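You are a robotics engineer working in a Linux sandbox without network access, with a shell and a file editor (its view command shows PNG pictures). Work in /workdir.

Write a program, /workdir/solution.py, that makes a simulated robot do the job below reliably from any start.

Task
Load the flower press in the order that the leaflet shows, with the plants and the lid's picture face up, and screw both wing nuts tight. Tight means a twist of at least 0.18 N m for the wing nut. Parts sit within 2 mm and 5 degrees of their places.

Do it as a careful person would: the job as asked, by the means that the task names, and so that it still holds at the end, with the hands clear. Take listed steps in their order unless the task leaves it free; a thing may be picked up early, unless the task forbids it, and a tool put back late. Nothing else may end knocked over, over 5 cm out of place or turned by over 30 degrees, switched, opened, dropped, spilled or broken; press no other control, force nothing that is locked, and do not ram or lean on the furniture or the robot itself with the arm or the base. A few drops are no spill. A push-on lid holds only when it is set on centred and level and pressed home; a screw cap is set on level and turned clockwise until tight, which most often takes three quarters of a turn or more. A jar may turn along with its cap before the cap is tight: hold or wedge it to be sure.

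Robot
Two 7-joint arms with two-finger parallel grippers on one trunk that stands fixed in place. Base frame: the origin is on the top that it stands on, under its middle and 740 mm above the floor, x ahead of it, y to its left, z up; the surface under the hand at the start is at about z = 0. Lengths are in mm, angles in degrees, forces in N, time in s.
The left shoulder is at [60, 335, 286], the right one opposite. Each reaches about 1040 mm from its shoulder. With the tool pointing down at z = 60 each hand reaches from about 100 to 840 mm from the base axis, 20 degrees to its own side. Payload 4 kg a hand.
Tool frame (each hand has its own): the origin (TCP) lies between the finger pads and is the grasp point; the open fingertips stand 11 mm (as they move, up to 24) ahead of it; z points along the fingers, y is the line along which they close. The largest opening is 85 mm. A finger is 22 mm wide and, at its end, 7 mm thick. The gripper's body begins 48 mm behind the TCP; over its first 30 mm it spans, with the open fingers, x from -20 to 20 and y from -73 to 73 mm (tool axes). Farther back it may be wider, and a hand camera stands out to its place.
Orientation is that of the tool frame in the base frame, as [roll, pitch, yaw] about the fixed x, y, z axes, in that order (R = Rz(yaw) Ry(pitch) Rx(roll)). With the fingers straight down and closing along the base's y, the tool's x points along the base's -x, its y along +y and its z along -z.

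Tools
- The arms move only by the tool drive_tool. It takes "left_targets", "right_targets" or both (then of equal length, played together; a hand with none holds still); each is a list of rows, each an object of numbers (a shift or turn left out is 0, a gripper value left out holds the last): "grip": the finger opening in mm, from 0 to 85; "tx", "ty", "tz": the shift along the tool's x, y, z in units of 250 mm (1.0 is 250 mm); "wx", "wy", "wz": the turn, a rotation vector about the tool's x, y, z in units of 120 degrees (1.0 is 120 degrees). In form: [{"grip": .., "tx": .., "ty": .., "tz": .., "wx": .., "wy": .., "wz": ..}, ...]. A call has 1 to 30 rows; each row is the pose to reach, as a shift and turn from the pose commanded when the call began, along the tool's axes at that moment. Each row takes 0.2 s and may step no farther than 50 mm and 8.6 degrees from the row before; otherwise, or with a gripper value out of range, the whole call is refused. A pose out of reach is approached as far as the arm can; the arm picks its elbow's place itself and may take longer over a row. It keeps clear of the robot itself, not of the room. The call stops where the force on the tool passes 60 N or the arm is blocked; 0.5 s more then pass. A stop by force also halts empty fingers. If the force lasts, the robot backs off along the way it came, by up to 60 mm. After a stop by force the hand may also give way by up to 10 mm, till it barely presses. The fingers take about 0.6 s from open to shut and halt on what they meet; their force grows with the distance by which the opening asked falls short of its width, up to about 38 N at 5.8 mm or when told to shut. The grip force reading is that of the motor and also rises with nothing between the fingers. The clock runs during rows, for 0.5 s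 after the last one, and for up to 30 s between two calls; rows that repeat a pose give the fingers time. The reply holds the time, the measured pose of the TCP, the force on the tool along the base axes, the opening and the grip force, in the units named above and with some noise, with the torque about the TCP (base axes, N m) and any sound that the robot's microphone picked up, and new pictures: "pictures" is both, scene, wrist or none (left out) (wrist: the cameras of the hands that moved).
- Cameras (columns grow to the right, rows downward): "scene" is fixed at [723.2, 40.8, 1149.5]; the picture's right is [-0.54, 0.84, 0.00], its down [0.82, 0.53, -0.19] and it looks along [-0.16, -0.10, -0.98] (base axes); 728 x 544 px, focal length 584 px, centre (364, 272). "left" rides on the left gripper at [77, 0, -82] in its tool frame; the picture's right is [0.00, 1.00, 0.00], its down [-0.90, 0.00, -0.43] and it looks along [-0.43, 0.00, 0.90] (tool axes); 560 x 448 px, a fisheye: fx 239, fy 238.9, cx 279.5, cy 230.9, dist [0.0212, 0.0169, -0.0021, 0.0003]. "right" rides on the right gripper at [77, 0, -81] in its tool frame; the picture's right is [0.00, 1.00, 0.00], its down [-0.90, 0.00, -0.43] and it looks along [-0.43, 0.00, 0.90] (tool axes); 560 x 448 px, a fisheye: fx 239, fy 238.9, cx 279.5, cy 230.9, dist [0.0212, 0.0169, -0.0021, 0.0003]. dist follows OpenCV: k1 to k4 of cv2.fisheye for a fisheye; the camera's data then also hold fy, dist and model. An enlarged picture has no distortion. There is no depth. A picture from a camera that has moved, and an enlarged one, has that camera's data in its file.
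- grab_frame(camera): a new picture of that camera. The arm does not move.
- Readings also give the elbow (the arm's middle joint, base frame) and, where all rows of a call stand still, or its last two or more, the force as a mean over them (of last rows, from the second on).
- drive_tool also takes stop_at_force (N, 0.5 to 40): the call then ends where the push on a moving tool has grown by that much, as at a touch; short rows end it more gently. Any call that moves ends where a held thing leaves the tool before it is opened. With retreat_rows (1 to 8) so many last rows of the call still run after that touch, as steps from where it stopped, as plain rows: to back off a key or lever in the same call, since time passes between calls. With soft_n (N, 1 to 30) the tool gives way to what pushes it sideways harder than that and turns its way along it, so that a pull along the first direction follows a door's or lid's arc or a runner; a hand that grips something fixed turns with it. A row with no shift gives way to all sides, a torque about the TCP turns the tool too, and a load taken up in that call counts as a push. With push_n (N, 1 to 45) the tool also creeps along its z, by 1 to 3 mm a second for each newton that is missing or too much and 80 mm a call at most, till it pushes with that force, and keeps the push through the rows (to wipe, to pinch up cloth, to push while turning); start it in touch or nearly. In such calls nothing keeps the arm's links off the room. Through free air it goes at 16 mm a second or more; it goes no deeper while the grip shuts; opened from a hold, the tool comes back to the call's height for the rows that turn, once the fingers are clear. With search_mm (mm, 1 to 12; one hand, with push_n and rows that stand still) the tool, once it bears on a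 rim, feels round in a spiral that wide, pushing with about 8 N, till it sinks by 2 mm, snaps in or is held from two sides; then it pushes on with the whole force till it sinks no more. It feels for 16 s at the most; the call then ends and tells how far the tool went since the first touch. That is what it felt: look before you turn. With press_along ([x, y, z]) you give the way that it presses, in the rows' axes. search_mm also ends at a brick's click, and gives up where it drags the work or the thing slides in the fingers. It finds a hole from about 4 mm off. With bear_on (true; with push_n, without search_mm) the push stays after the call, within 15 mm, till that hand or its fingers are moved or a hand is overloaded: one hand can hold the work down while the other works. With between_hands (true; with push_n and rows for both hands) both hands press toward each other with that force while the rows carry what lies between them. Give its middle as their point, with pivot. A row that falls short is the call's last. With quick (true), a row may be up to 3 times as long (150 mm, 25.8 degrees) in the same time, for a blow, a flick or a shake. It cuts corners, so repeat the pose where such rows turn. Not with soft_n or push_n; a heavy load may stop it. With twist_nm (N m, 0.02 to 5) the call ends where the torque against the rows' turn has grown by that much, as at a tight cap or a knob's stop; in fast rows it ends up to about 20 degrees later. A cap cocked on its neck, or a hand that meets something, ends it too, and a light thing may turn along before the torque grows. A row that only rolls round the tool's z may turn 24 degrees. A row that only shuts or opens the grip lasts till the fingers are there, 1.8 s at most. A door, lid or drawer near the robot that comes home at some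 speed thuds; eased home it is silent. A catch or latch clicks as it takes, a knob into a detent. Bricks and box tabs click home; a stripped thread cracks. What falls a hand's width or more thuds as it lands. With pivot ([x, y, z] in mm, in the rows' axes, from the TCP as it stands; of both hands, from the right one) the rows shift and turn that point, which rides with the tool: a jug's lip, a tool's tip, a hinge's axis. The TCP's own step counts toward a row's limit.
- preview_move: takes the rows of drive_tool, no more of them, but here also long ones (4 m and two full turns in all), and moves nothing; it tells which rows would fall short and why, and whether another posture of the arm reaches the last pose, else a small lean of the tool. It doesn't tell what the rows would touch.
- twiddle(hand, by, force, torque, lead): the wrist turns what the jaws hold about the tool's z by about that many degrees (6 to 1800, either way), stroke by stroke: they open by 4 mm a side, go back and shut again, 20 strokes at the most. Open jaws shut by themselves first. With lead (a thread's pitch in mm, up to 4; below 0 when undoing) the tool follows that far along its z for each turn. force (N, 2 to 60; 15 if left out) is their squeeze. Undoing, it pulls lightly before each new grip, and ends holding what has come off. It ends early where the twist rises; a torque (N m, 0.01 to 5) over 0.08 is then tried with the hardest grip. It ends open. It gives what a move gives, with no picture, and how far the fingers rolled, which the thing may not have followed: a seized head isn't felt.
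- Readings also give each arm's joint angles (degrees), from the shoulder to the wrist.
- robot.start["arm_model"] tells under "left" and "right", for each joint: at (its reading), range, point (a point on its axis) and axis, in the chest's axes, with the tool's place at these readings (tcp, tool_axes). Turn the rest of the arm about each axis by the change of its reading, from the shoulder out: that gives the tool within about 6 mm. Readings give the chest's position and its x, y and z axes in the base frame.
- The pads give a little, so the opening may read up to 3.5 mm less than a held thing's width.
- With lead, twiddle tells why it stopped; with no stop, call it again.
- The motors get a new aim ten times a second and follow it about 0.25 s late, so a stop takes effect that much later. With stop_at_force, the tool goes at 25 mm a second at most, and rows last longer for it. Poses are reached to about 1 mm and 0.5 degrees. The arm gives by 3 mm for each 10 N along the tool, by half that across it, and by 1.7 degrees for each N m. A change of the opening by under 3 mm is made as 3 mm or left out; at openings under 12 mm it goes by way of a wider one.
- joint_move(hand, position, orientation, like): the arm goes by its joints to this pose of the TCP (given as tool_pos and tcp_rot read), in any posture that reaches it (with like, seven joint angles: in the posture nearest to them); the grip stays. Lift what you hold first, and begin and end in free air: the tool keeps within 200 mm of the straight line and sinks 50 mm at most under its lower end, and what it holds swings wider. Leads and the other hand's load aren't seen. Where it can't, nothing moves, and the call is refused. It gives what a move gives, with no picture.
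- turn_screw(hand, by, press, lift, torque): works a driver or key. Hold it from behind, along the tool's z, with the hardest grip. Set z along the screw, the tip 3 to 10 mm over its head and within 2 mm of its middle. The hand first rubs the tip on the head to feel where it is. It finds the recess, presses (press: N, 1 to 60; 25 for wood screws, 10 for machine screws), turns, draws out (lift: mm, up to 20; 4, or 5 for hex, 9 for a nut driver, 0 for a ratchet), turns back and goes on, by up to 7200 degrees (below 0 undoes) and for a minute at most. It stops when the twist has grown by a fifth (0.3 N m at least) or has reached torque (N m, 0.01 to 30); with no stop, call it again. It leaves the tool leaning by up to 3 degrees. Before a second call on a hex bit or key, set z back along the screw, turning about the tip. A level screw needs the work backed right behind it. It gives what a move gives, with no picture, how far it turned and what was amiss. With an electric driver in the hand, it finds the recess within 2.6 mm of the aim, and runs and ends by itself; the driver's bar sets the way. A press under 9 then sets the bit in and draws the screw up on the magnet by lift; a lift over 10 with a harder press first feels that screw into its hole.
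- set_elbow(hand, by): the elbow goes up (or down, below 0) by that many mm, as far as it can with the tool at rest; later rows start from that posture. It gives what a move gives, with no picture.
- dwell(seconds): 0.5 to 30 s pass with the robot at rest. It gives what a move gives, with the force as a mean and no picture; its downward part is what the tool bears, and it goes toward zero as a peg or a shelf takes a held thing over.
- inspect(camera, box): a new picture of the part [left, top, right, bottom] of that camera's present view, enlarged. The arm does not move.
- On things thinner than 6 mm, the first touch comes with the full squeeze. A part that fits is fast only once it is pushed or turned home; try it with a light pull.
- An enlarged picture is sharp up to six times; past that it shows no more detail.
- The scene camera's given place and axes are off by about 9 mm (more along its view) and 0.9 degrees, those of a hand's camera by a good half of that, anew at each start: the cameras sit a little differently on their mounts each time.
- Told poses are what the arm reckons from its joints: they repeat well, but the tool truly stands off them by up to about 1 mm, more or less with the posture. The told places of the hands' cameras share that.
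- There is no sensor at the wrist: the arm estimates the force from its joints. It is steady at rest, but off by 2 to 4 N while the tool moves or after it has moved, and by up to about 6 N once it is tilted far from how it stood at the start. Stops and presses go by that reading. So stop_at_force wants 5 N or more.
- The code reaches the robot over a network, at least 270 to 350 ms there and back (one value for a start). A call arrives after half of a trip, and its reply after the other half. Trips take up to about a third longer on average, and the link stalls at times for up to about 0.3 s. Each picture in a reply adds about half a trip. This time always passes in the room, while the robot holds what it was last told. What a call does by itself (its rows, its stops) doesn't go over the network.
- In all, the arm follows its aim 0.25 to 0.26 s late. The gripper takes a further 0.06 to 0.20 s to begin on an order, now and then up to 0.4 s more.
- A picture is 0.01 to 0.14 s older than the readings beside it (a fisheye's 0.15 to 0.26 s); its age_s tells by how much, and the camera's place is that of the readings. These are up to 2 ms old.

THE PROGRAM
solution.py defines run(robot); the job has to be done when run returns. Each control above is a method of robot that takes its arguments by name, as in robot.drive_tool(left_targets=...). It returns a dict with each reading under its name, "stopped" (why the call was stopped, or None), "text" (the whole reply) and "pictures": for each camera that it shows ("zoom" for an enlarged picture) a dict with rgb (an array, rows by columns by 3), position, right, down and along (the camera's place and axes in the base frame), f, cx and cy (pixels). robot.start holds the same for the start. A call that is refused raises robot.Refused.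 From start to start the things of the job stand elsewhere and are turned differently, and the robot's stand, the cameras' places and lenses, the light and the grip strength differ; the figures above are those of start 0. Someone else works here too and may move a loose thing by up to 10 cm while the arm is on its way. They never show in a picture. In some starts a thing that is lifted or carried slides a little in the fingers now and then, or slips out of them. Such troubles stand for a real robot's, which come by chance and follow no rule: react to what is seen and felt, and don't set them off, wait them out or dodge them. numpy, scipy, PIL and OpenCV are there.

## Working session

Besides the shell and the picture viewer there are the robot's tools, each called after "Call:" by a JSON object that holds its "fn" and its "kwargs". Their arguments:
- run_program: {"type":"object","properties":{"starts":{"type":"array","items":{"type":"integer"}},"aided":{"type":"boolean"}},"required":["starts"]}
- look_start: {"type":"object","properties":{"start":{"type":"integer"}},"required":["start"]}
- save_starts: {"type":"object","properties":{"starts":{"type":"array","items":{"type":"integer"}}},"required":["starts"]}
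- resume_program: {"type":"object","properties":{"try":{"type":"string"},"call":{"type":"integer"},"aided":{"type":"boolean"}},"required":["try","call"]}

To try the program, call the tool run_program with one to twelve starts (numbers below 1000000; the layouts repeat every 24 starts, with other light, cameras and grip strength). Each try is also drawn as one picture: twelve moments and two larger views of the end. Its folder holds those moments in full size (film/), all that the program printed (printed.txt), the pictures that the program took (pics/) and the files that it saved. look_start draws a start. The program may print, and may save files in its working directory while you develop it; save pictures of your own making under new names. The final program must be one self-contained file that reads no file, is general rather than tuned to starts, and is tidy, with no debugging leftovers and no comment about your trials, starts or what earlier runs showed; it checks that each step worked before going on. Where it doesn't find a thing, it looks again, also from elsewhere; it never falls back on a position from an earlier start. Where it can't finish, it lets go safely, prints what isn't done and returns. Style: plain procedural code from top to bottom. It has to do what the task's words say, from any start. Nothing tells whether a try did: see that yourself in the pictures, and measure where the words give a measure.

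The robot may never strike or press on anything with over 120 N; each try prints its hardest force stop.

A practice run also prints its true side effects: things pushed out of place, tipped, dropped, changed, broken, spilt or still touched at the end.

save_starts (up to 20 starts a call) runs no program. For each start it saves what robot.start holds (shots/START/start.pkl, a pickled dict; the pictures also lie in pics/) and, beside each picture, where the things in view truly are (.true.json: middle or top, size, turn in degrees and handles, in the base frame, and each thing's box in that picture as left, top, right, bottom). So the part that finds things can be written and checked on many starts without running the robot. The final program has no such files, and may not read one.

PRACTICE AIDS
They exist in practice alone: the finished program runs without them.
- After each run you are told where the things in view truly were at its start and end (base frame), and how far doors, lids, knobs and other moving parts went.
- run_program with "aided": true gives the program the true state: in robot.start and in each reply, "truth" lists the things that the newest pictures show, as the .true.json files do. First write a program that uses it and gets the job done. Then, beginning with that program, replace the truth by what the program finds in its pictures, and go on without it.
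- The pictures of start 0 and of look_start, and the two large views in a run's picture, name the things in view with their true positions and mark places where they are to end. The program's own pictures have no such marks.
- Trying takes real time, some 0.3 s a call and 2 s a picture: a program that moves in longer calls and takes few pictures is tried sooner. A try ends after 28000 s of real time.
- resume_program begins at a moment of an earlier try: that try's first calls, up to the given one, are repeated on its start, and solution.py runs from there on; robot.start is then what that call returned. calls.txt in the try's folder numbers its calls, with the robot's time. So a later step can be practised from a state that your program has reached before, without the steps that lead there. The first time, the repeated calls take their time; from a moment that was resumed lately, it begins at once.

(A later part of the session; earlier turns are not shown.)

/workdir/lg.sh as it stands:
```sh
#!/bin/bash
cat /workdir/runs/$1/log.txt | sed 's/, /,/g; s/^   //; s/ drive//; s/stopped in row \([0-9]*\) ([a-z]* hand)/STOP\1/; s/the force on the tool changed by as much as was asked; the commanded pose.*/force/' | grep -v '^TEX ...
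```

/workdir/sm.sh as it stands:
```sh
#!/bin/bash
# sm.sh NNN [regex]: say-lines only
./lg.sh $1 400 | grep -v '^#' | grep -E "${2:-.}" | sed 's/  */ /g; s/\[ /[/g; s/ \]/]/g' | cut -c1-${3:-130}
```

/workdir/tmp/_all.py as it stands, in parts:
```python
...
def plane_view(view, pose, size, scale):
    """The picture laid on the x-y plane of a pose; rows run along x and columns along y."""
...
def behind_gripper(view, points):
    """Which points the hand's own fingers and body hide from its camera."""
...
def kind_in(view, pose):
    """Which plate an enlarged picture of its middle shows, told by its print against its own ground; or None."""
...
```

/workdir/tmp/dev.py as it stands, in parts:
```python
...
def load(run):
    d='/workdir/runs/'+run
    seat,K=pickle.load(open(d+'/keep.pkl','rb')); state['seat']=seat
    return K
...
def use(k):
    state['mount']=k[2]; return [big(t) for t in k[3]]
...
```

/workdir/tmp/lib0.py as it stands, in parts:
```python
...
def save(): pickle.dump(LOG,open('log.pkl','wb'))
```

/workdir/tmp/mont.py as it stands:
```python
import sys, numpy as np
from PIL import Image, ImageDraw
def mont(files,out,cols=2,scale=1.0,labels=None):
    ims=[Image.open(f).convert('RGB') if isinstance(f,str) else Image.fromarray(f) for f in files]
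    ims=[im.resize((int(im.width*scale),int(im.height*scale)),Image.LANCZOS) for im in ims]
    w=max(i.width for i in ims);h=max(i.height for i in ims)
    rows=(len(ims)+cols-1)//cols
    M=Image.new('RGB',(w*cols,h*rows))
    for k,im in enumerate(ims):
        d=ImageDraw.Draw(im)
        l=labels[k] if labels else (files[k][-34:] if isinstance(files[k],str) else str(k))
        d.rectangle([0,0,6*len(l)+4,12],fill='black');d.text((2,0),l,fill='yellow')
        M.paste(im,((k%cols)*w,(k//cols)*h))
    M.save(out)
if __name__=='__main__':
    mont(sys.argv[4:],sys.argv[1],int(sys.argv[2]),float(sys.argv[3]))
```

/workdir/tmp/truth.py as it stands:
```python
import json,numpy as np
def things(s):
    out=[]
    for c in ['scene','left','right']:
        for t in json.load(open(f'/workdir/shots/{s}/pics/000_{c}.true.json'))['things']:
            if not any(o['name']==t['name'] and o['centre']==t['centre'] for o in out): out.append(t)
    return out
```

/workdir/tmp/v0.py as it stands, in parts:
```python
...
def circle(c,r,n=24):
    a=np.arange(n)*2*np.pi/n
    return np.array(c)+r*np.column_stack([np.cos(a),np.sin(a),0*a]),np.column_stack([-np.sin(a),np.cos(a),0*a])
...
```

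```bash
cd /workdir && ./sm.sh 024_start25 '.' 150 | grep -v -E 'bolt|spacing|press\?|held|ends|entered' | head -90
```

```text
[15 27s] cal left 6 [4.16 -1.88 -6.57 0.26 0. 0.74] [480.91 34.68 14.] 104.24 0.47
[23 37s] rise 1.39 [[-0.15,0.44],[0.47,-0.14],[-0.0,-0.37],[-0.31,0.07]]
[36 64s] cal right 5 [4.38 4.53 5.69 -0.19 0.04 0.18] [479.72 34.44 14.] 104.71 0.22
[44 73s] rise 0.12 [[0.15,-0.04],[0.15,-0.18],[-0.09,0.08],[-0.22,0.14]]
[49 79s] plate card [466.6 -261.57 23.02] 89.66 1.52
[50 79s] plate card [548.88 -262.07 23.43] 89.73 2.66
[51 79s] plate blotter [384.42 -261.28 20.57] 89.78 0.78
[52 79s] plate daisy [630.84 -262.6 22.92] 89.88 2.24
[55 89s] close card [466.25 -261.33 22.04] 89.69 0.06 1.0
[55 89s] grasp [466.22 -269.33 35.39] 89.69 0.06 28.5
[60 96s] between 6.65 [-0.13 -0.32 -0.09] 1.0
[81 124s] seated card card
[86 129s] close daisy [630.05 -262.05 21.1] 89.7 0.28 1.0
[86 129s] grasp [630.07 -270.07 35.44] 89.7 0.28 30.59
[91 137s] between 5.81 [0.39 -0.17 -0.13] 1.0
[94 142s] FAILED to thread daisy
[99 147s] plate daisy [603.06 -192.27 22.28] 89.47 3.38
[100 147s] plate blotter [385.28 -260.64 22.39] 89.66 0.5
[103 161s] close daisy [603.03 -192.53 21.21] 89.37 2.61 1.0
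[103 161s] grasp [602.39 -200.17 35.74] 89.39 2.61 40.0
[107 167s] between 0.79 [0.61 -0.17 -0.6] 1.0
[108 170s] MISSED 50.3
[114 180s] close daisy [604.96 -192.65 19.93] 88.45 3.82 1.0
[114 180s] grasp [604.35 -184.17 33.99] -91.5 3.82 40.0
[118 186s] between 0.78 [0.28 0.27 -0.29] 1.0
[119 188s] MISSED 50.3
[125 198s] close daisy [606.42 -192.2 20.44] 88.48 4.74 1.0
[125 198s] grasp [604.69 -215.11 40.06] 88.58 4.74 40.0
[132 208s] between 4.53 [2.46 14.45 -2.87] 0.59
[153 236s] seated daisy daisy
[158 241s] close blotter [384.03 -260.96 21.25] 89.71 0.14 1.0
[158 241s] grasp [383.95 -268.96 35.61] 89.71 0.14 40.0
[162 247s] between 6.41 [-0.2 -0.3 0.11] 1.0
[167 256s] FAILED to thread blotter
[172 262s] plate blotter [544.87 262.64 22.97] 89.96 0.58
[173 262s] plate fern [463.2 262.74 22.85] 90.05 0.77
[174 262s] plate card [626.99 262.65 24.6] 89.72 0.44
[175 262s] plate lid [381.87 262.8 31.68] 90.28 1.07
[179 279s] close blotter [546.72 263.88 21.04] 89.63 0.07 1.0
[179 279s] grasp [546.76 271.87 35.4] 90.37 0.07 29.62
[185 288s] between 6.65 [-0.12 -0.19 0.35] 1.0
[196 301s] DROP plate [477.3,42.2,90.4]
[202 309s] FAILED to thread blotter
[207 315s] plate daisy [480.97 32.7 23.23] 104.88 2.79
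[208 315s] plate blotter [568.73 49.55 6.99] 94.35 8.19
[209 315s] plate fern [465.64 262.92 24.46] 89.53 0.48
[210 315s] plate blotter [567.1 259.54 13.26] 89.12 4.04
[211 315s] plate lid [384.2 263.6 33.09] 89.76 0.72
[212 315s] plate card [611.54 256.73 48.95] 92.63 8.68
[213 315s] plate card [631.74 256.57 23.36] 91.65 4.25
[216 334s] close blotter [567.53 50.26 6.26] 94.45 5.18 0.93
[216 334s] grasp [568.51 58.67 24.4] 85.59 5.18 35.15
[221 341s] between 5.18 [0.01 -0. -0.18] 1.0
[222 343s] MISSED 50.3
[228 354s] close blotter [568.44 49.26 5.95] 93.9 3.97 1.0
[228 354s] grasp [570.22 41.58 24.35] -93.87 3.97 32.37
[235 364s] between 6.33 [-0.53 -0.04 -0.05] 1.0
[256 393s] seated blotter blotter
[261 398s] close card [628.63 263.76 21.42] 89.62 0.67 1.0
[261 398s] grasp [628.84 271.75 34.78] 90.38 0.67 7.27
[268 410s] close card [634.32 263.55 21.45] 89.57 0.24 0.98
[268 410s] grasp [634.41 271.6 34.77] 90.43 0.24 13.04
[272 416s] between 8.11 [0.26 -0.17 0.77] 0.99
[293 443s] seated card card
[298 447s] close fern [464.65 263.54 21.22] 89.6 1.03 1.0
[298 447s] grasp [464.96 271.57 35.55] 90.4 1.03 30.76
[302 453s] between 5.8 [-0.13 0.1 -0.01] 1.0
[313 467s] DROP plate [478.6,43.2,90.7]
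[319 475s] FAILED to thread fern
[325 482s] plate card [480.36 36.34 28.93] 104.13 4.87
[326 482s] plate lid [384.28 263.12 34.26] 89.81 0.94
[331 498s] plate fern [535.5 56.85 10.65] 101.61 9.69
[332 498s] plate card [478.83 36.27 25.99] 104.01 0.09
[335 507s] close fern [536.34 54.33 15.89] 102.96 10.26 0.81
[335 507s] grasp [529.77 87.09 29.1] 77.24 6.95 7.35
[342 520s] close fern [536.86 52.95 14.82] 103.31 9.68 0.81
[342 520s] grasp [530.17 85.33 28.82] 76.84 5.95 7.47
[349 534s] close fern [537.07 51.95 13.9] 103.54 8.89 0.9
[349 534s] grasp [530.32 83.93 28.86] 76.56 4.92 7.4
[356 546s] close fern [537.97 51.53 13.4] 103.61 10.37 0.84
[356 546s] grasp [531.35 83.3 28.43] 76.47 5.37 8.41
[360 552s] between -13.96 [-0.18 -0.02 -0.89] 0.98
[360 552s] MISSED 58.8
[365 557s] close fern [538.29 50.68 14.17] 103.62 10.01 0.96
[365 557s] grasp [537.32 59.02 30.] 76.43 5.12 7.67
[370 564s] between -13.16 [0.05 0.09 -1.14] 0.98
[370 564s] MISSED 58.8
[375 569s] close fern [539.02 49.62 10.31] 104.52 1.38 0.95
[375 569s] grasp [541.06 41.44 28.47] -104.52 1.38 6.07
TEXT left hand out of reach,approached as far as the arm can: row 1 (row 1: joint 7 at its end (1 is at the shoulder); short by 6.0 mm and 1.0 degrees
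```

```bash
cd /workdir && cat tmp/t7.py tmp/dev.py; ./sm.sh 024_start23 '.' 150 | grep -v -E 'bolt|spacing|press\?|held|ends|entered' | tail -42
```

```text
from dev import *
K=load(sys.argv[1]); ims=[];lab=[]
lo,hi=int(sys.argv[2]),int(sys.argv[3])
for i,k in enumerate(K):
    if not lo<=k[1]<=hi: continue
    if len(sys.argv)>6 and k[0] not in sys.argv[6].split(','): continue
    a=use(k)
    if k[0]=='bolt':
        ims.append(dots(a[0],bolt_edges(a[2],camera_pose(a[0])[0])[0])); lab.append(f'{k[0]} #{k[1]}'); continue
    for t in a:
        for v in (t if isinstance(t,list) else [t]):
            if isinstance(v,dict) and 'rgb' in v: ims.append(u8(v)); lab.append(f'{k[0]} #{k[1]}')
mont(ims,'tmp/m.png',int(sys.argv[4]),float(sys.argv[5]),lab)
import glob,sys,json,pickle,os
sys.path.insert(0,'/workdir/tmp')
from mont import mont
from truth import things
from PIL import Image
import numpy as np
np.set_printoptions(suppress=True,linewidth=200,precision=2)
src=''.join(open(f).read() for f in sorted(glob.glob('/workdir/parts/*.py')))
open('/workdir/tmp/_all.py','w').write(src)
exec(compile(src,'/workdir/tmp/_all.py','exec'))
state['mount']={h:np.zeros(6) for h in ('left','right','scene')}
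state['models']={k:part_model(k) for k in MIDDLE}
def loadpic(path,hand):
    d=json.load(open(path[:-4]+'.json')); d['rgb']=np.array(Image.open(path).convert('RGB'))
    return make_view(d,hand)
def dots(v,P,img=None,col=(255,0,0),r=.9):
    img=v['rgb'].astype(np.uint8).copy() if img is None else img
    for u in project(v,np.atleast_2d(P)):
        if np.all(np.abs(u)<2000): cv2.circle(img,(int(round(u[0]*16)),int(round(u[1]*16))),int(16*r),col,-1,cv2.LINE_AA,4)
    return img
def say(*a): print(*[round(float(x),2) if isinstance(x,(float,np.floating)) else x for x in a])
def keep(*a): pass
def load(run):
    d='/workdir/runs/'+run
    seat,K=pickle.load(open(d+'/keep.pkl','rb')); state['seat']=seat
    return K
def big(t):
    if isinstance(t,dict) and 'rgb' in t: return dict(t,rgb=cv2.imdecode(t['rgb'],1).astype(np.float32))
    if isinstance(t,list): return [big(u) for u in t]
    return t
def use(k):
    state['mount']=k[2]; return [big(t) for t in k[3]]
def u8(v): return np.clip(v['rgb'] if isinstance(v,dict) else v,0,255).astype(np.uint8)
[115 174s] grasp [390.25 -271.31 35.36] 89.73 0.1 40.0
[120 182s] between 5.41 [-0.29 -0.09 -0.25] 1.0
[138 207s] seated blotter blotter
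[143 212s] close card [554.1 -264.36 22.02] 89.73 0.54 1.0
[143 212s] grasp [553.94 -272.33 35.39] 89.73 0.54 40.0
[147 219s] between 7.59 [-0.1 0.74 0.35] 0.79
[164 242s] seated card card
[176 260s] plate fern [464.37 262.54 21.31] 89.88 0.94
[177 260s] plate blotter [546.76 262.29 21.53] 89.91 2.09
[178 260s] plate lid [342.63 315.94 20.59] 48.07 11.65
[179 260s] plate card [629.24 261.89 22.72] 90.16 3.38
[180 260s] plate card [490.22 26.73 13.65] 103.6 2.95
[183 271s] close fern [464.29 263.31 21.03] 89.81 1.29 1.0
[183 271s] grasp [464.64 271.33 35.37] 90.19 1.29 28.4
[187 278s] between 5.15 [-0.42 -0.13 0.06] 1.0
[208 305s] seated fern fern
[213 310s] close blotter [546.15 263.34 21.43] 89.83 0.08 1.0
[213 310s] grasp [546.17 271.36 35.77] 90.17 0.08 30.45
[218 318s] between 5.43 [-0.25 0.05 -0.32] 1.0
[236 342s] seated blotter blotter
[241 347s] close card [627.93 263.42 22.1] 89.82 0.03 1.0
[241 347s] grasp [627.95 271.42 35.46] 90.18 0.03 40.0
[245 354s] between 6.64 [-0.03 0.03 -0.19] 1.0
[249 362s] DROP plate [493.0,183.7,91.7]
[249 362s] FAILED to thread card
[254 368s] plate card [507.76 184.49 19.38] 103.49 9.88
[255 368s] plate card [486.55 27.58 41.9] 103.6 2.15
[256 368s] plate lid [343.98 316.37 21.68] 48.4 10.86
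[259 382s] close card [506.83 184.97 17.81] 103.46 7.6 1.0
[259 382s] grasp [505.78 192.35 33.72] 76.47 4.2 40.0
[263 389s] between -1.43 [0.19 -0.02 -0.12] 1.0
[263 389s] MISSED 66.0
[269 400s] close card [507.18 184.6 17.88] 103.36 8.48 1.0
[269 400s] grasp [509.89 176.47 33.] -103.43 4.59 40.0
[274 408s] between 6.87 [0.19 -0.01 0.] 1.0
[281 423s] DROP plate [526.9,22.6,89.3]
[281 423s] FAILED to thread card
[286 429s] plate card [489.41 20.25 33.75] 103.62 0.19
[300 464s] plate lid [342.09 316.81 19.77] 48.43 13.24
[326 522s] plate blotter [489.19 20.7 34.54] 103.75 0.6
[332 533s] plate blotter [489.34 21.12 33.39] 103.48 0.91
[333 539s] END not loaded: card,lid,the washers and the nuts
```

```bash
cd /workdir && python3 tmp/t7.py 024_start25 165 176 2 1.0 survey
```

```text
(no output)
```

View /workdir/tmp/m.png

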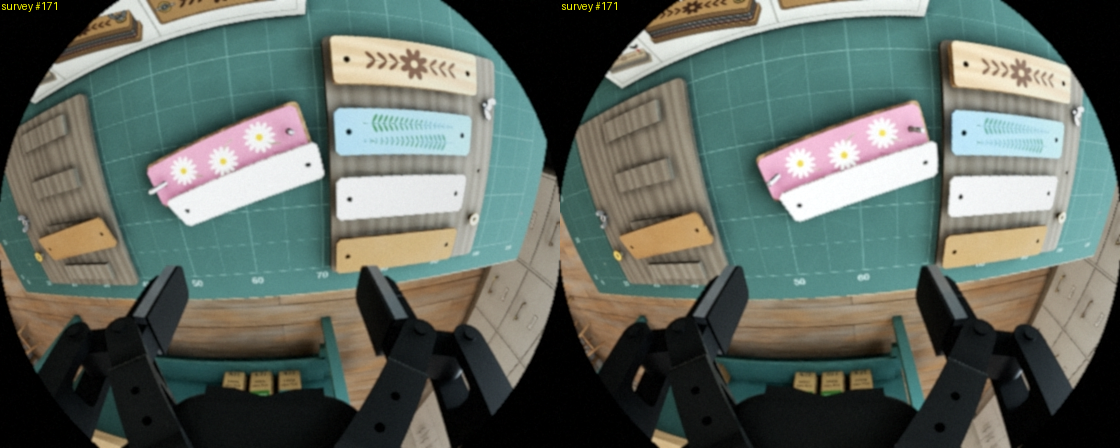

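```bash
cd /workdir && python3 tmp/t7.py 024_start23 282 333 3 0.75 survey
```

```text
(no output)
```

View /workdir/tmp/m.png

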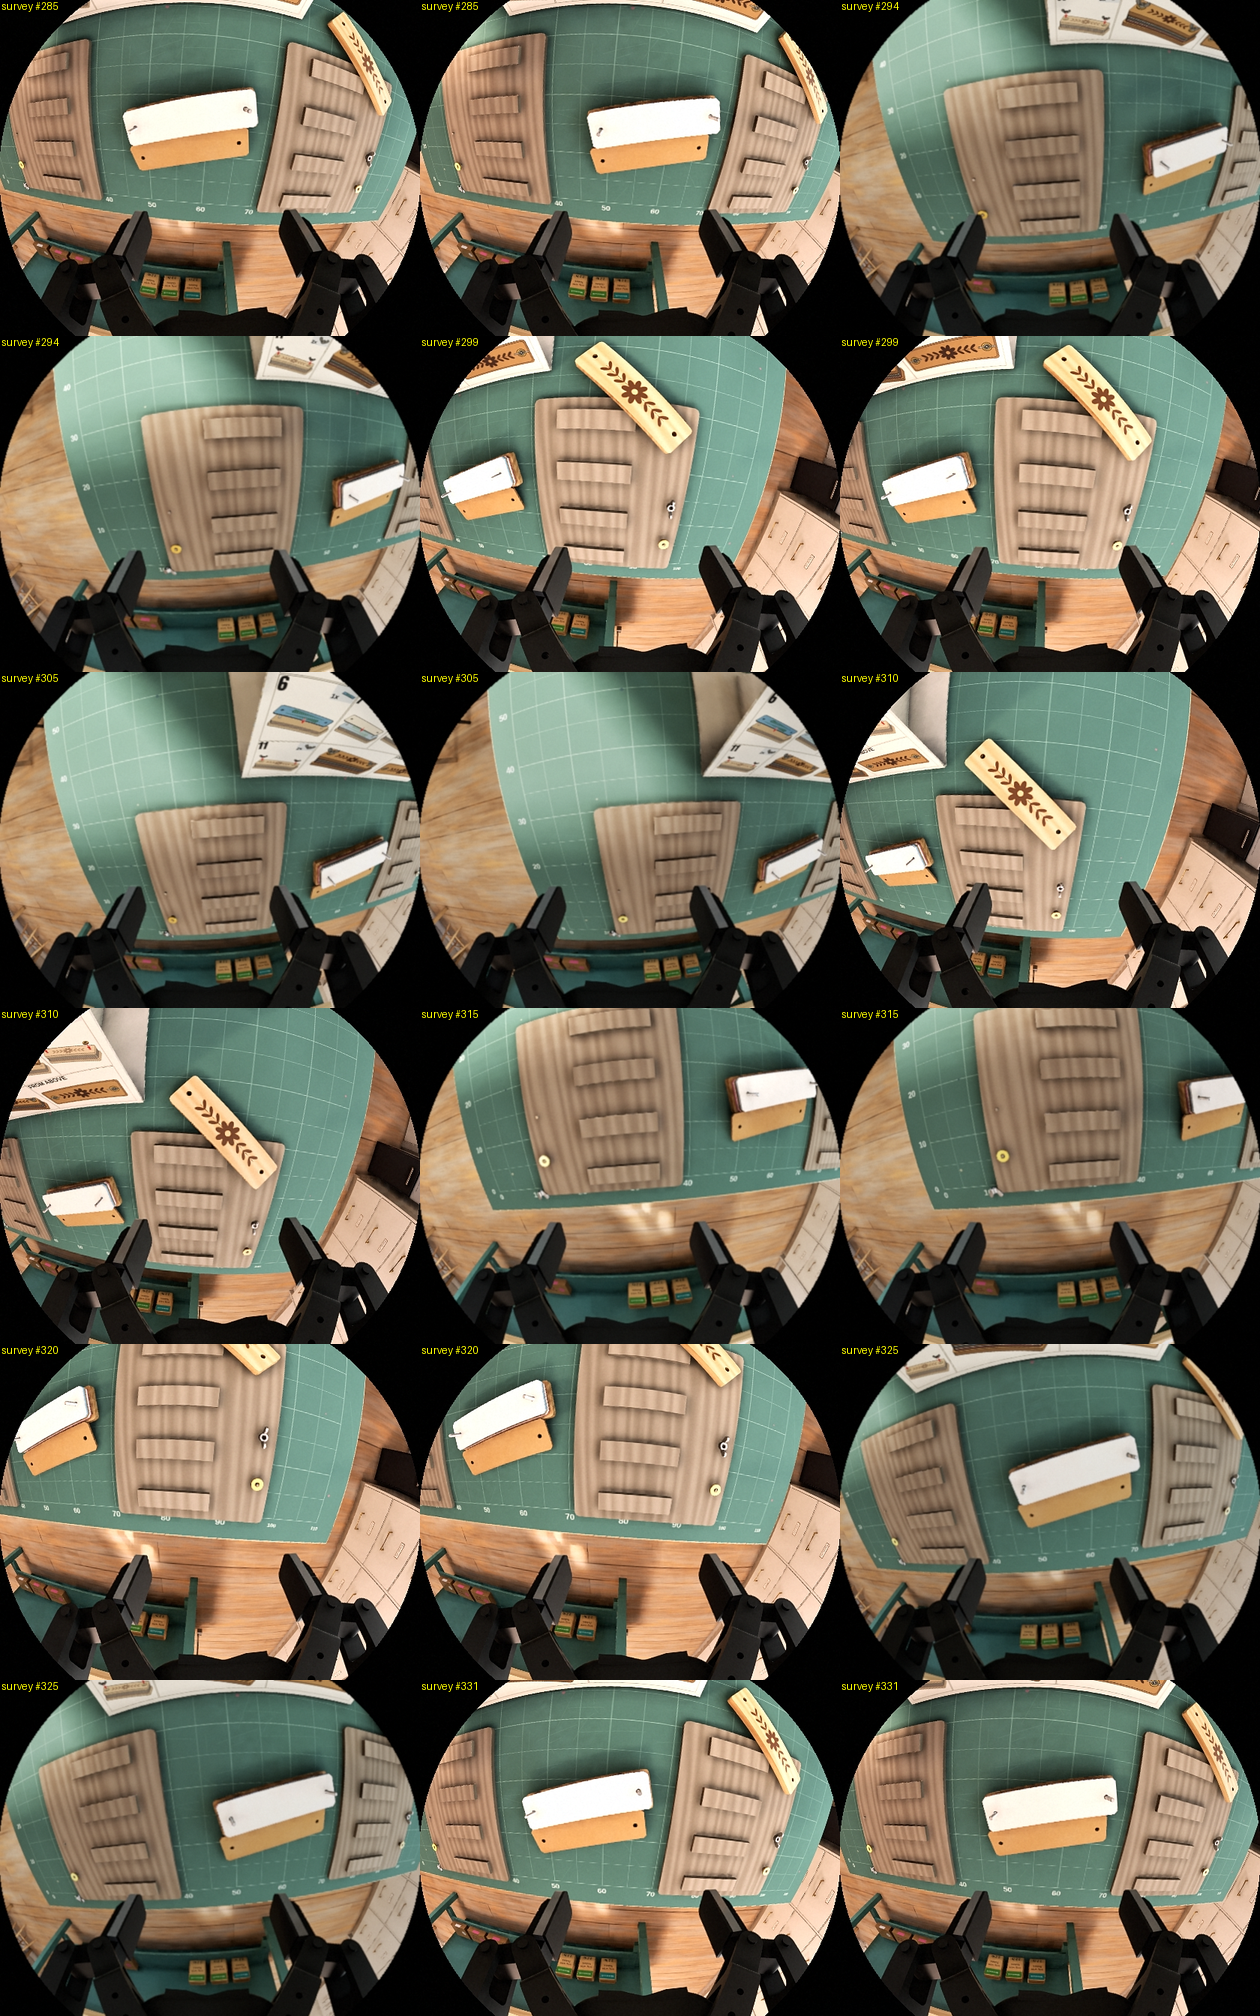

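```bash
cd /workdir && cat tmp/truth.py | head -20; python3 - <<'E'
import sys; sys.path.insert(0,'tmp')
from truth import things
for t in things(23).items() if isinstance(things(23),dict) else things(23): print(str(t)[:170])
E
./sm.sh 024_start23 '.' 150 | grep -v -E 'bolt|spacing|press\?|held|ends|entered' | head -28; cat runs/024_start23/printed.txt
```

```text
import json,numpy as np
def things(s):
    out=[]
    for c in ['scene','left','right']:
        for t in json.load(open(f'/workdir/shots/{s}/pics/000_{c}.true.json'))['things']:
            if not any(o['name']==t['name'] and o['centre']==t['centre'] for o in out): out.append(t)
    return out
{'name': 'flower press base', 'centre': [490.0, 21.0, 30.0], 'size': [204.0, 62.0, 60.0], 'yaw': 104.0, 'tilt': 0, 'foot_top_z': [0.0, 60.0], 'box': [313, 166, 391, 257]}
{'name': 'corrugated card', 'centre': [472.0, -264.0, 20.0], 'size': [196.0, 54.0, 4.0], 'yaw': 90.0, 'tilt': 0, 'foot_top_z': [18.0, 22.0], 'box': [192, 253, 284, 335]}
{'name': 'daisy sheet', 'centre': [636.0, -265.0, 20.0], 'size': [196.0, 54.0, 3.0], 'yaw': 90.0, 'tilt': 0, 'foot_top_z': [18.0, 21.0], 'box': [246, 312, 339, 397]}
{'name': 'blotter', 'centre': [390.0, -264.0, 20.0], 'size': [196.0, 54.0, 3.0], 'yaw': 90.0, 'tilt': 0, 'foot_top_z': [18.0, 21.0], 'box': [167, 226, 258, 305]}
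{'name': 'corrugated card', 'centre': [628.0, 263.0, 20.0], 'size': [196.0, 54.0, 4.0], 'yaw': 90.0, 'tilt': 0, 'foot_top_z': [18.0, 22.0], 'box': [443, 143, 525, 217]}
{'name': 'fern sheet', 'centre': [464.0, 263.0, 20.0], 'size': [196.0, 54.0, 3.0], 'yaw': 90.0, 'tilt': 0, 'foot_top_z': [18.0, 21.0], 'box': [388, 94, 469, 164]}
{'name': 'blotter', 'centre': [546.0, 263.0, 20.0], 'size': [196.0, 54.0, 3.0], 'yaw': 90.0, 'tilt': 0, 'foot_top_z': [18.0, 21.0], 'box': [415, 118, 497, 190]}
{'name': 'corrugated card', 'centre': [554.0, -265.0, 20.0], 'size': [196.0, 54.0, 4.0], 'yaw': 90.0, 'tilt': 0, 'foot_top_z': [18.0, 22.0], 'box': [219, 282, 311, 366]}
{'name': 'press lid', 'centre': [343.0, 316.0, 19.0], 'size': [196.0, 54.0, 12.0], 'yaw': -132.0, 'tilt': 15, 'foot_top_z': [0.0, 39.0], 'box': [362, 65, 453, 91]}
{'name': 'brass washer', 'centre': [598.0, -398.0, 20.0], 'size': [20.0, 20.0, 3.0], 'yaw': 90.0, 'tilt': 0, 'foot_top_z': [18.0, 21.0], 'box': [221, 381, 232, 392]}
{'name': 'brass washer', 'centre': [590.0, 396.0, 20.0], 'size': [20.0, 20.0, 3.0], 'yaw': 90.0, 'tilt': 0, 'foot_top_z': [18.0, 21.0], 'box': [511, 124, 520, 133]}
{'name': 'wing nut', 'centre': [669.0, -430.0, 7.0], 'size': [34.0, 13.0, 19.0], 'yaw': 104.0, 'tilt': 87, 'foot_top_z': [-5.0, 20.0], 'box': [232, 420, 246, 437]}
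{'name': 'wing nut', 'centre': [515.0, 396.0, 19.0], 'size': [34.0, 13.0, 19.0], 'yaw': -180.0, 'tilt': 0, 'foot_top_z': [9.0, 28.0], 'box': [484, 99, 497, 111]}
{'name': 'fern sheet board', 'centre': [505.0, 290.0, 11.0], 'size': [260.0, 315.0, 22.0], 'yaw': 90.0, 'tilt': 0, 'foot_top_z': [0.0, 22.0], 'box': [357, 63, 546, 225]}
{'name': 'flower press leaflet', 'centre': [212.0, -30.0, 133.0], 'size': [420.0, 193.0, 265.0], 'yaw': 91.0, 'tilt': 0, 'foot_top_z': [0.0, 265.0], 'box': [113, 0, 349, 
{'name': 'daisy sheet board', 'centre': [513.0, -291.0, 11.0], 'size': [260.0, 315.0, 22.0], 'yaw': 90.0, 'tilt': 0, 'foot_top_z': [0.0, 22.0], 'box': [142, 224, 344, 422
[15 28s] cal left 6 [-4.5 -1.64 9.66 0.01 0.42 0.3] [490.04 21.02 14.] 103.73 0.42
[23 39s] rise 1.19 [[-0.05,0.12],[0.09,0.03],[-0.06,-0.24],[0.02,0.09]]
[36 67s] cal right 5 [0.33 -5.18 5.93 -0.07 0.51 0.44] [490.3 21.86 14.] 103.92 0.3
[44 77s] rise 0.38 [[0.22,-0.05],[-0.21,-0.11],[0.11,0.14],[-0.12,0.02]]
[49 83s] plate card [472.83 -264.24 22.39] 89.79 1.2
[50 83s] plate blotter [390.6 -263.85 20.33] 89.79 0.64
[51 83s] plate card [555.46 -264.67 22.78] 89.74 2.98
[52 83s] plate daisy [637.13 -265.19 22.83] 90.02 2.69
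[55 93s] close card [472.22 -263.69 21.71] 89.76 0.09 1.0
[55 93s] grasp [472.2 -271.68 35.06] 89.76 0.09 27.81
[60 101s] between 6.66 [-0.17 -0.09 0.16] 1.0
[81 130s] seated card card
[86 135s] close daisy [636.06 -264.67 21.33] 89.72 0.72 1.0
[86 135s] grasp [635.85 -272.65 35.7] 89.72 0.72 31.12
[92 144s] between 5.31 [-0.09 -0.02 -0.25] 1.0
[110 169s] seated daisy daisy
[115 174s] close blotter [390.3 -263.34 20.99] 89.73 0.1 1.0
[115 174s] grasp [390.25 -271.31 35.36] 89.73 0.1 40.0
[120 182s] between 5.41 [-0.29 -0.09 -0.25] 1.0
[138 207s] seated blotter blotter
[143 212s] close card [554.1 -264.36 22.02] 89.73 0.54 1.0
[143 212s] grasp [553.94 -272.33 35.39] 89.73 0.54 40.0
[147 219s] between 7.59 [-0.1 0.74 0.35] 0.79
[164 242s] seated card card
[176 260s] plate fern [464.37 262.54 21.31] 89.88 0.94
[177 260s] plate blotter [546.76 262.29 21.53] 89.91 2.09
[178 260s] plate lid [342.63 315.94 20.59] 48.07 11.65
[179 260s] plate card [629.24 261.89 22.72] 90.16 3.38
Not done: not loaded: card, lid, the washers and the nuts.
```

View /workdir/runs/024_start23/film.png

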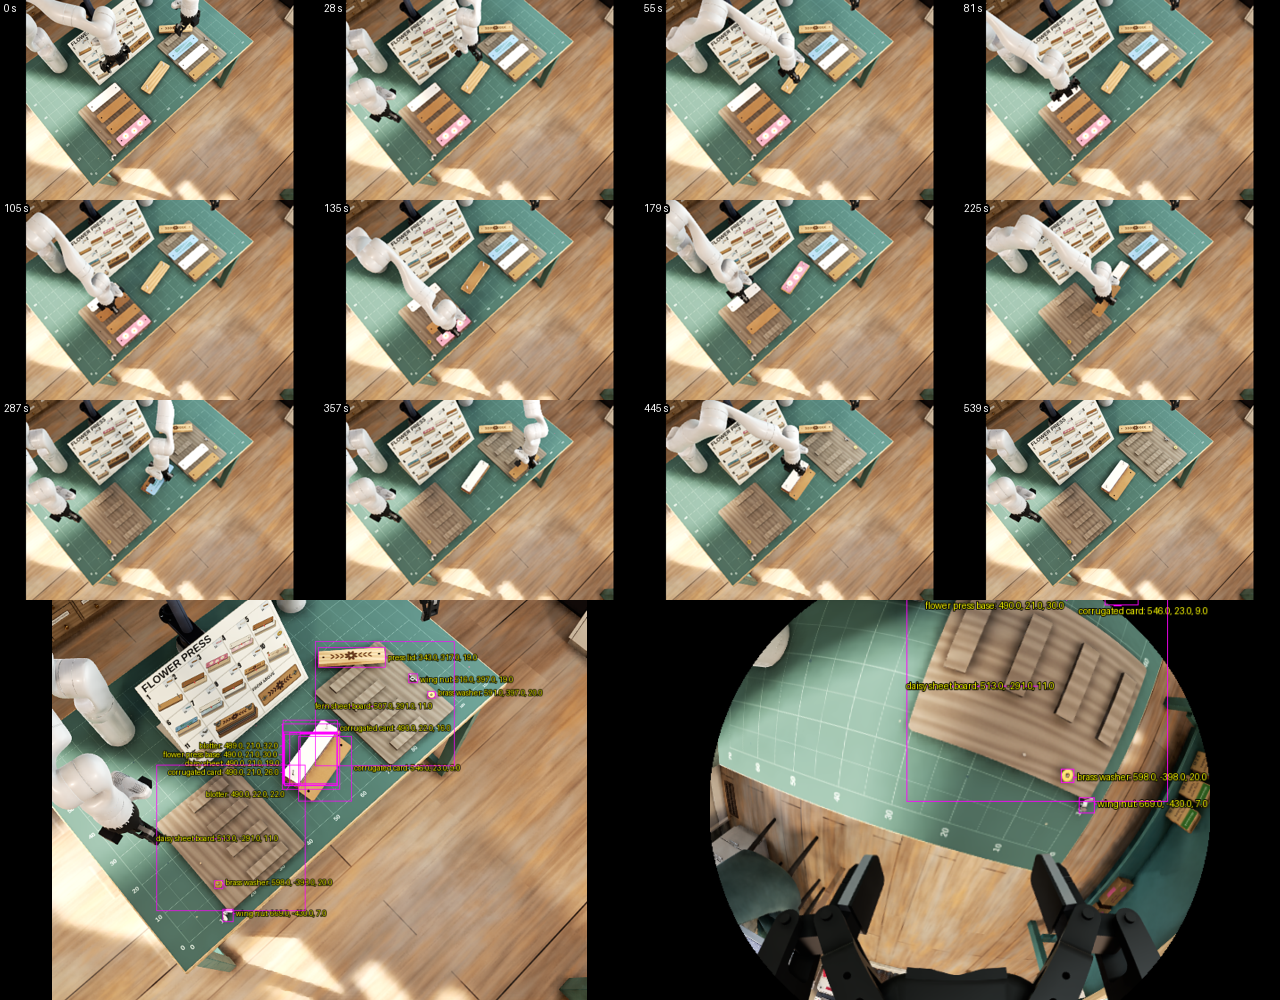

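```bash
cd /workdir && cat > tmp/k1.py <<'E'
from dev import *
rows=[]
for run in sorted(glob.glob('/workdir/runs/02[34]_start*')):
    name=os.path.basename(run); K=load(name)
    for k in K:
        if k[0] not in('kind','seated'): continue
        a=use(k); v=a[0][0] if k[0]=='seated' else a[0]; pose=a[1]
        rgb, seen, points = plane_view(v, pose, (70, 42), 2.0)
        seen &= ~behind_gripper(v, points)
        kind=kind_in(v,pose)
        if kind in('card','blotter'):
            colours = rgb[seen] + 5; blue=colours[:,2]
            g=np.median(colours[blue >= np.percentile(blue, 60)], axis=0)
            rows.append((g[2]/g[0],name,k[1],k[0],kind,g.round(),pose[0].round()))
rows.sort(key=lambda r:r[0])
r=np.array([x[0] for x in rows]); print(np.histogram(r,np.arange(0.2,1.3,0.05)))
for x in rows:
    if 0.66<x[0]<0.9: print('%.2f'%x[0],*x[1:])
E
python3 tmp/k1.py
```

```text
(array([  0,   0,   0,   0,  16,  81,  71,  38,  37,  17,   8,   3,   6,   8,  29, 102,  46,   7,   0,   2,   1]), array([0.2 , 0.25, 0.3 , 0.35, 0.4 , 0.45, 0.5 , 0.55, 0.6 , 0.65, 0.7 , 0.75, 0.8 , 0.85, 0.9 , 0.95, 1.  , 1.05, 1.1 , 1.15, 1.2 , 1.25]))
0.66 024_start7 280 seated card [222. 194. 147.] [444.  71.  28.]
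0.66 024_start4 55 kind card [202. 197. 134.] [ 505. -231.   22.]
0.67 023_start2 186 kind card [254. 225. 169.] [629. 264.  24.]
0.67 024_start4 50 kind card [206. 201. 138.] [ 423. -233.   21.]
0.67 024_start7 113 kind card [237. 208. 159.] [442.  72.  47.]
0.68 023_start9 257 kind card [233. 208. 157.] [634. 264.  23.]
0.68 024_start4 49 kind card [211. 207. 143.] [ 505. -231.   22.]
0.68 024_start7 335 kind card [235. 207. 160.] [495.  92.  13.]
0.68 024_start7 72 kind card [244. 215. 166.] [544. -42.  10.]
0.68 024_start7 78 kind card [260. 233. 178.] [544. -42.   9.]
0.69 023_start12 236 kind card [223. 199. 154.] [582. 214.  23.]
0.70 024_start7 206 kind card [239. 213. 168.] [578. 314.  22.]
0.71 023_start13 178 kind card [260. 240. 183.] [625. 292.  23.]
0.71 024_start7 104 kind card [259. 232. 184.] [443.  71.  50.]
0.72 024_start7 203 kind card [249. 222. 178.] [578. 313.  22.]
0.72 024_start7 105 kind card [258. 231. 185.] [562. 284.  47.]
0.73 024_start4 166 seated card [203. 204. 147.] [464.  74.  28.]
0.73 023_start12 177 kind card [237. 215. 172.] [583. 215.  21.]
0.73 024_start4 76 seated card [210. 211. 153.] [464.  74.  18.]
0.75 023_start9 187 kind card [260. 247. 196.] [637. 264.  23.]
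0.76 024_start7 109 kind card [260. 237. 198.] [582. 307.  19.]
0.77 024_start20 73 kind card [249. 226. 191.] [473. -30.  53.]
0.81 024_start18 53 kind card [227. 216. 185.] [479. -55.  17.]
0.82 023_start0 53 kind card [238. 225. 195.] [467. -57.  18.]
0.82 024_start23 255 kind card [252. 225. 208.] [487.  28.  42.]
0.83 024_start23 286 kind card [254. 226. 209.] [489.  20.  34.]
0.84 024_start23 213 kind blotter [236. 213. 199.] [546. 263.  21.]
0.85 024_start23 177 kind blotter [256. 231. 217.] [547. 262.  22.]
0.86 024_start23 236 seated blotter [260. 239. 223.] [489.  22.  34.]
0.87 024_start23 332 kind blotter [260. 243. 227.] [489.  21.  33.]
0.88 024_start21 132 kind blotter [225. 211. 198.] [ 342. -325.   20.]
0.88 024_start21 114 kind blotter [228. 214. 201.] [ 342. -324.   21.]
0.89 024_start21 52 kind blotter [218. 205. 193.] [ 342. -324.   20.]
0.89 024_start21 127 kind blotter [231. 217. 205.] [ 342. -324.   20.]
0.89 024_start23 50 kind blotter [244. 229. 216.] [ 391. -264.   20.]
0.89 024_start23 115 kind blotter [225. 212. 201.] [ 390. -263.   21.]
```

```bash
cd /workdir && cat > tmp/k1.py <<'E'
from dev import *
rows=[]
for run in sorted(glob.glob('/workdir/runs/02[34]_start*'))+sorted(glob.glob('/workdir/runs/016_start*')):
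    name=os.path.basename(run)
    try: K=load(name)
    except Exception: continue
    for k in K:
        if k[0] not in('kind','seated'): continue
        a=use(k); v=a[0][0] if k[0]=='seated' else a[0]; pose=a[1]
        rgb, seen, points = plane_view(v, pose, (70, 42), 2.0)
        seen &= ~behind_gripper(v, points)
        kind=kind_in(v,pose)
        if kind in('card','blotter'):
            colours = rgb[seen] + 5; blue=colours[:,2]
            g=np.median(colours[blue >= np.percentile(blue, 60)], axis=0)
            rows.append((g,name,k[1],k[0],kind,pose[0].round(),v['hand']))
pickle.dump(rows,open('tmp/kinds.pkl','wb'))
img=np.full((700,700,3),255,np.uint8)
for g,name,n,tag,kind,p,h in rows:
    x,y=g[2]/g[0],g[2]/g[1]
    cv2.circle(img,(int((x-0.35)*750),int(700-(y-0.45)*1000)),3,(200,80,0) if kind=='card' else (0,0,255),1)
for t in np.arange(0.4,1.3,0.1):
    cv2.putText(img,'%.1f'%t,(int((t-0.35)*750)-10,695),0,0.4,(0,0,0)); cv2.putText(img,'%.1f'%t,(0,int(700-(t-0.45)*1000)),0,0.4,(0,0,0))
Image.fromarray(img).save('tmp/m.png')
for g,name,n,tag,kind,p,h in sorted(rows,key=lambda r:r[0][2]/r[0][1]):
    if 0.8<g[2]/g[1]<0.93: print('%.2f %.2f'%(g[2]/g[1],g[2]/g[0]),name,n,tag,kind,g.round(),p,h)
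E
python3 tmp/k1.py
```

```text
0.80 0.72 024_start7 203 kind card [249. 222. 178.] [578. 313.  22.] left
0.81 0.73 016_start7 172 kind card [260. 233. 189.] [578. 313.  23.] left
0.83 0.76 024_start7 109 kind card [260. 237. 198.] [582. 307.  19.] right
0.84 0.77 024_start20 73 kind card [249. 226. 191.] [473. -30.  53.] right
0.86 0.81 024_start18 53 kind card [227. 216. 185.] [479. -55.  17.] right
0.87 0.82 023_start0 53 kind card [238. 225. 195.] [467. -57.  18.] right
0.92 0.82 024_start23 255 kind card [252. 225. 208.] [487.  28.  42.] left
0.93 0.83 024_start23 286 kind card [254. 226. 209.] [489.  20.  34.] left
```

View /workdir/tmp/m.png

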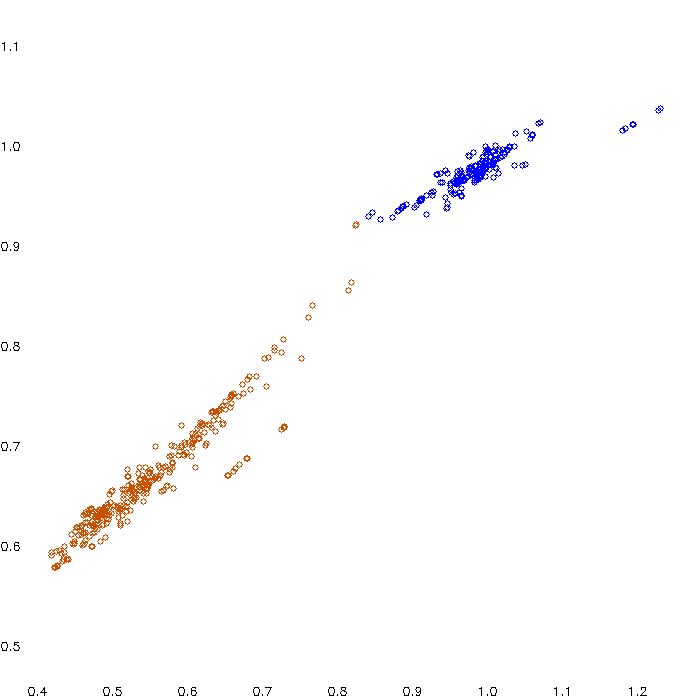

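```bash
cd /workdir && ./sm.sh 024_start22 '.' 140 | awk '/DONE washer right/{f=1} f' | grep -v -E '  try| try |firm' | head -100
```

```text
[431 604s] DONE washer right
[443 624s] part nut [432.02 426.75 7.65] 83.96 -21.51 0.69
[443 624s] pinch (np.float64(30.523925934134184),) 0.0 90.0 [15.11 -0.17 15.67]
[446 635s] check nut [-0.06 -0.28 -0.05] 0.65
[448 639s] reached [0.14 -0.48 1.04]
[452 647s] DROP nut [473.6,177.6,66.0]
[463 662s] part nut [485.4 137.41 5.65] 114.66 0.27 0.65
[463 662s] pinch (np.float64(32.88906613599558),) 0.0 100.0 [-2.46 0.57 21.12]
[466 674s] check nut [-4.43 -4.16 0.08] 0.13
[475 684s] part nut [485.54 137.31 5.9] 114.64 0.4 0.66
[475 684s] pinch (np.float64(32.87804727096814),) 0.0 100.0 [-2.45 0.57 21.12]
[478 695s] check nut [-0.55 0.3 0.05] 0.16
[487 706s] part nut [485.32 137.37 6.12] 114.66 0.48 0.65
[487 706s] pinch (np.float64(32.88120669629784),) 0.0 100.0 [-2.45 0.57 20.62]
[490 716s] check nut [-0.4 -0.21 -0.06] 0.16
[499 727s] part nut [485.4 137.2 6.96] 114.64 0.32 0.65
[499 727s] pinch (np.float64(33.43856599420178),) 14.0 90.0 [-3.6 0.13 21.8]
[502 742s] check nut [0.01 0.01 0.04] 0.68
[504 746s] reached [-0.49 0.15 1.63]
[508 751s] bolt [-0.44 0.16 -0.] 0.62
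[508 751s] stand 101.51 [465.69 70.59 75.17] 8.03
[511 758s] stood [0.01 0.11 1.83]
[521 769s] part nut [466.88 69.9 55.2] 114.44 0.37 0.69
[521 769s] wings (33.3,) 16.0 -100.43 [4. -0. 23.4]
[525 788s] check nut [0.54 -0.93 0.1] 0.69
[527 792s] reached [-0.26 0.47 1.89]
[531 798s] DROP nut [467.5,88.2,108.3]
[545 823s] part nut [450.56 212.28 15.97] 87.73 86.14 0.3
[553 841s] part nut [457.99 205.84 12.06] 92.34 83.7 0.32
[561 858s] part nut [376.05 205.24 11.55] 92.6 85.93 0.3
[569 879s] part nut [368.19 212.68 10.96] 85.38 84.55 0.3
[587 928s] part nut [613.71 316.03 3.76] 99.97 79.71 0.29
[595 947s] part nut [613.51 314.59 0.51] 90.38 86.73 0.26
[603 965s] part nut [480.13 315.43 3.] 99.76 80.22 0.25
[611 983s] part nut [479.9 314.15 1.82] 93.67 86.31 0.22
[629 1026s] part nut [458.46 428.42 16.82] 87.41 86.38 0.35
[637 1046s] part nut [458.8 428.63 16.04] 88.16 88.16 0.35
[645 1068s] part nut [360.61 428.63 13.1] 88.02 87.95 0.33
[653 1089s] part nut [360.38 428.26 13.28] 87.87 87.87 0.32
[671 1140s] part nut [646.11 421.97 -1.36] 68.77 68.69 0.28
[679 1161s] part nut [647.44 445.68 20.03] 90.07 86.87 0.29
[687 1182s] part nut [664.08 343.11 13.16] 63.55 63.47 0.3
[695 1204s] part nut [663.94 343.06 13.45] 64.22 64.22 0.3
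[711 1247s] part nut [469.05 92.91 55.06] 114.86 -0.12 0.65
[711 1247s] wings (33.3,) 16.0 -66.99 [4. 0. 23.9]
[715 1266s] check nut [0.26 -1.08 0.02] 0.69
[720 1274s] reached [0.18 -0.1 2.07]
[725 1284s] bolt [5.81 -3.6 0.] 0.17
[727 1287s] press? [527.24 20.03 52.84] 0.95 0.14
[727 1287s] press? [480.41 162.74 49.43] 0.89 0.65
[745 1324s] part nut [522.54 46.46 54.46] 125.07 -9.65 0.67
[745 1324s] pinch (np.float64(33.62624133283953),) 0.0 90.0 [-8.05 -0.05 23.61]
[748 1338s] check nut [-0.15 0.24 0.03] 0.68
[750 1343s] reached [-0.06 -0.04 1.9]
[754 1348s] bolt [-2.36 -4.9 0.] 0.32
[756 1351s] press? [531.92 17.94 47.17] 0.94 0.14
[756 1351s] press? [559.81 52.92 48.86] 0.53 0.67
[758 1355s] bolt [-1.34 0.39 0.] 0.35
[760 1358s] press? [531.57 18.49 49.31] 1.0 0.12
[762 1362s] bolt [-0.98 -0.01 0.] 0.36
[764 1365s] press? [532.04 17.63 48.01] 0.81 0.27
[764 1365s] press? [480.14 150.36 50.] 0.0 1.57
[766 1368s] bolt [-10.41 -0.89 0.] 0.32
[768 1372s] press? [531.66 18.36 49.69] 1.0 0.07
[783 1396s] part nut [514.24 66.15 6.13] 113.96 -0.81 0.58
[783 1396s] pinch (np.float64(33.137427729023116),) 0.0 40.0 [14.87 -0.05 20.49]
[786 1411s] check nut [0.05 -0.3 -0.01] 0.0
[795 1423s] part nut [514.42 66.26 6.16] 113.26 0.11 0.59
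[795 1423s] pinch (np.float64(33.12838305398864),) 0.0 40.0 [14.92 -0.04 20.38]
[798 1439s] check nut [0.25 -4.77 -0.] 0.0
[807 1450s] part nut [514.35 66.29 5.99] 113.76 -0.64 0.58
[807 1450s] pinch (np.float64(33.13669768527889),) 0.0 40.0 [14.88 -0.05 20.96]
[810 1465s] check nut [-0.24 -0.6 0.03] 0.0
[819 1477s] part nut [514.32 66.18 5.65] 113.47 -0.19 0.59
[819 1477s] pinch (np.float64(33.492924369872135),) 14.0 30.0 [13.86 0.04 27.45]
[822 1492s] check nut [-0.11 -0.29 -0.05] 0.62
[824 1497s] reached [0.11 -0.63 1.26]
[838 1518s] part nut [516.01 66.9 6.85] 106.21 -7.09 0.59
[838 1518s] pinch (np.float64(31.633102574726664),) 14.0 50.0 [14.08 -0.01 25.47]
[841 1534s] check nut [0.16 -0.44 -0.12] 0.64
[845 1541s] reached [0.34 -0.31 1.25]
[849 1547s] bolt [7.19 -8.11 -0.] 0.59
[849 1547s] stand 118.56 [567.65 43.69 77.35] 10.81
[852 1554s] stood [-0.05 -0.29 2.95]
[862 1565s] part nut [570.29 33.66 55.91] 90.15 -15.32 0.69
[862 1565s] wings (33.3,) 0.0 45.84 [0. 0. 17.9]
[865 1581s] check nut [0.25 -0.5 -0.06] 0.69
[868 1586s] reached [0.32 -0.54 1.89]
[872 1592s] bolt [-0.18 0.16 0.] 0.61
[873 1592s] inhand nut [-16.05 -0.53 16.23] [0.08 -0.59 0.12] [-0.14 0.3 -0.79] 0.69
[873 1592s] stand 3.48 [593.54 52.89 67.52] 0.39
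[876 1601s] stood [-0.14 -0.19 -0.32]
[886 1614s] part nut [594.73 38. 58.39] 0.04 -0.03 0.62
[887 1630s] END the left nut and the steps after it
```

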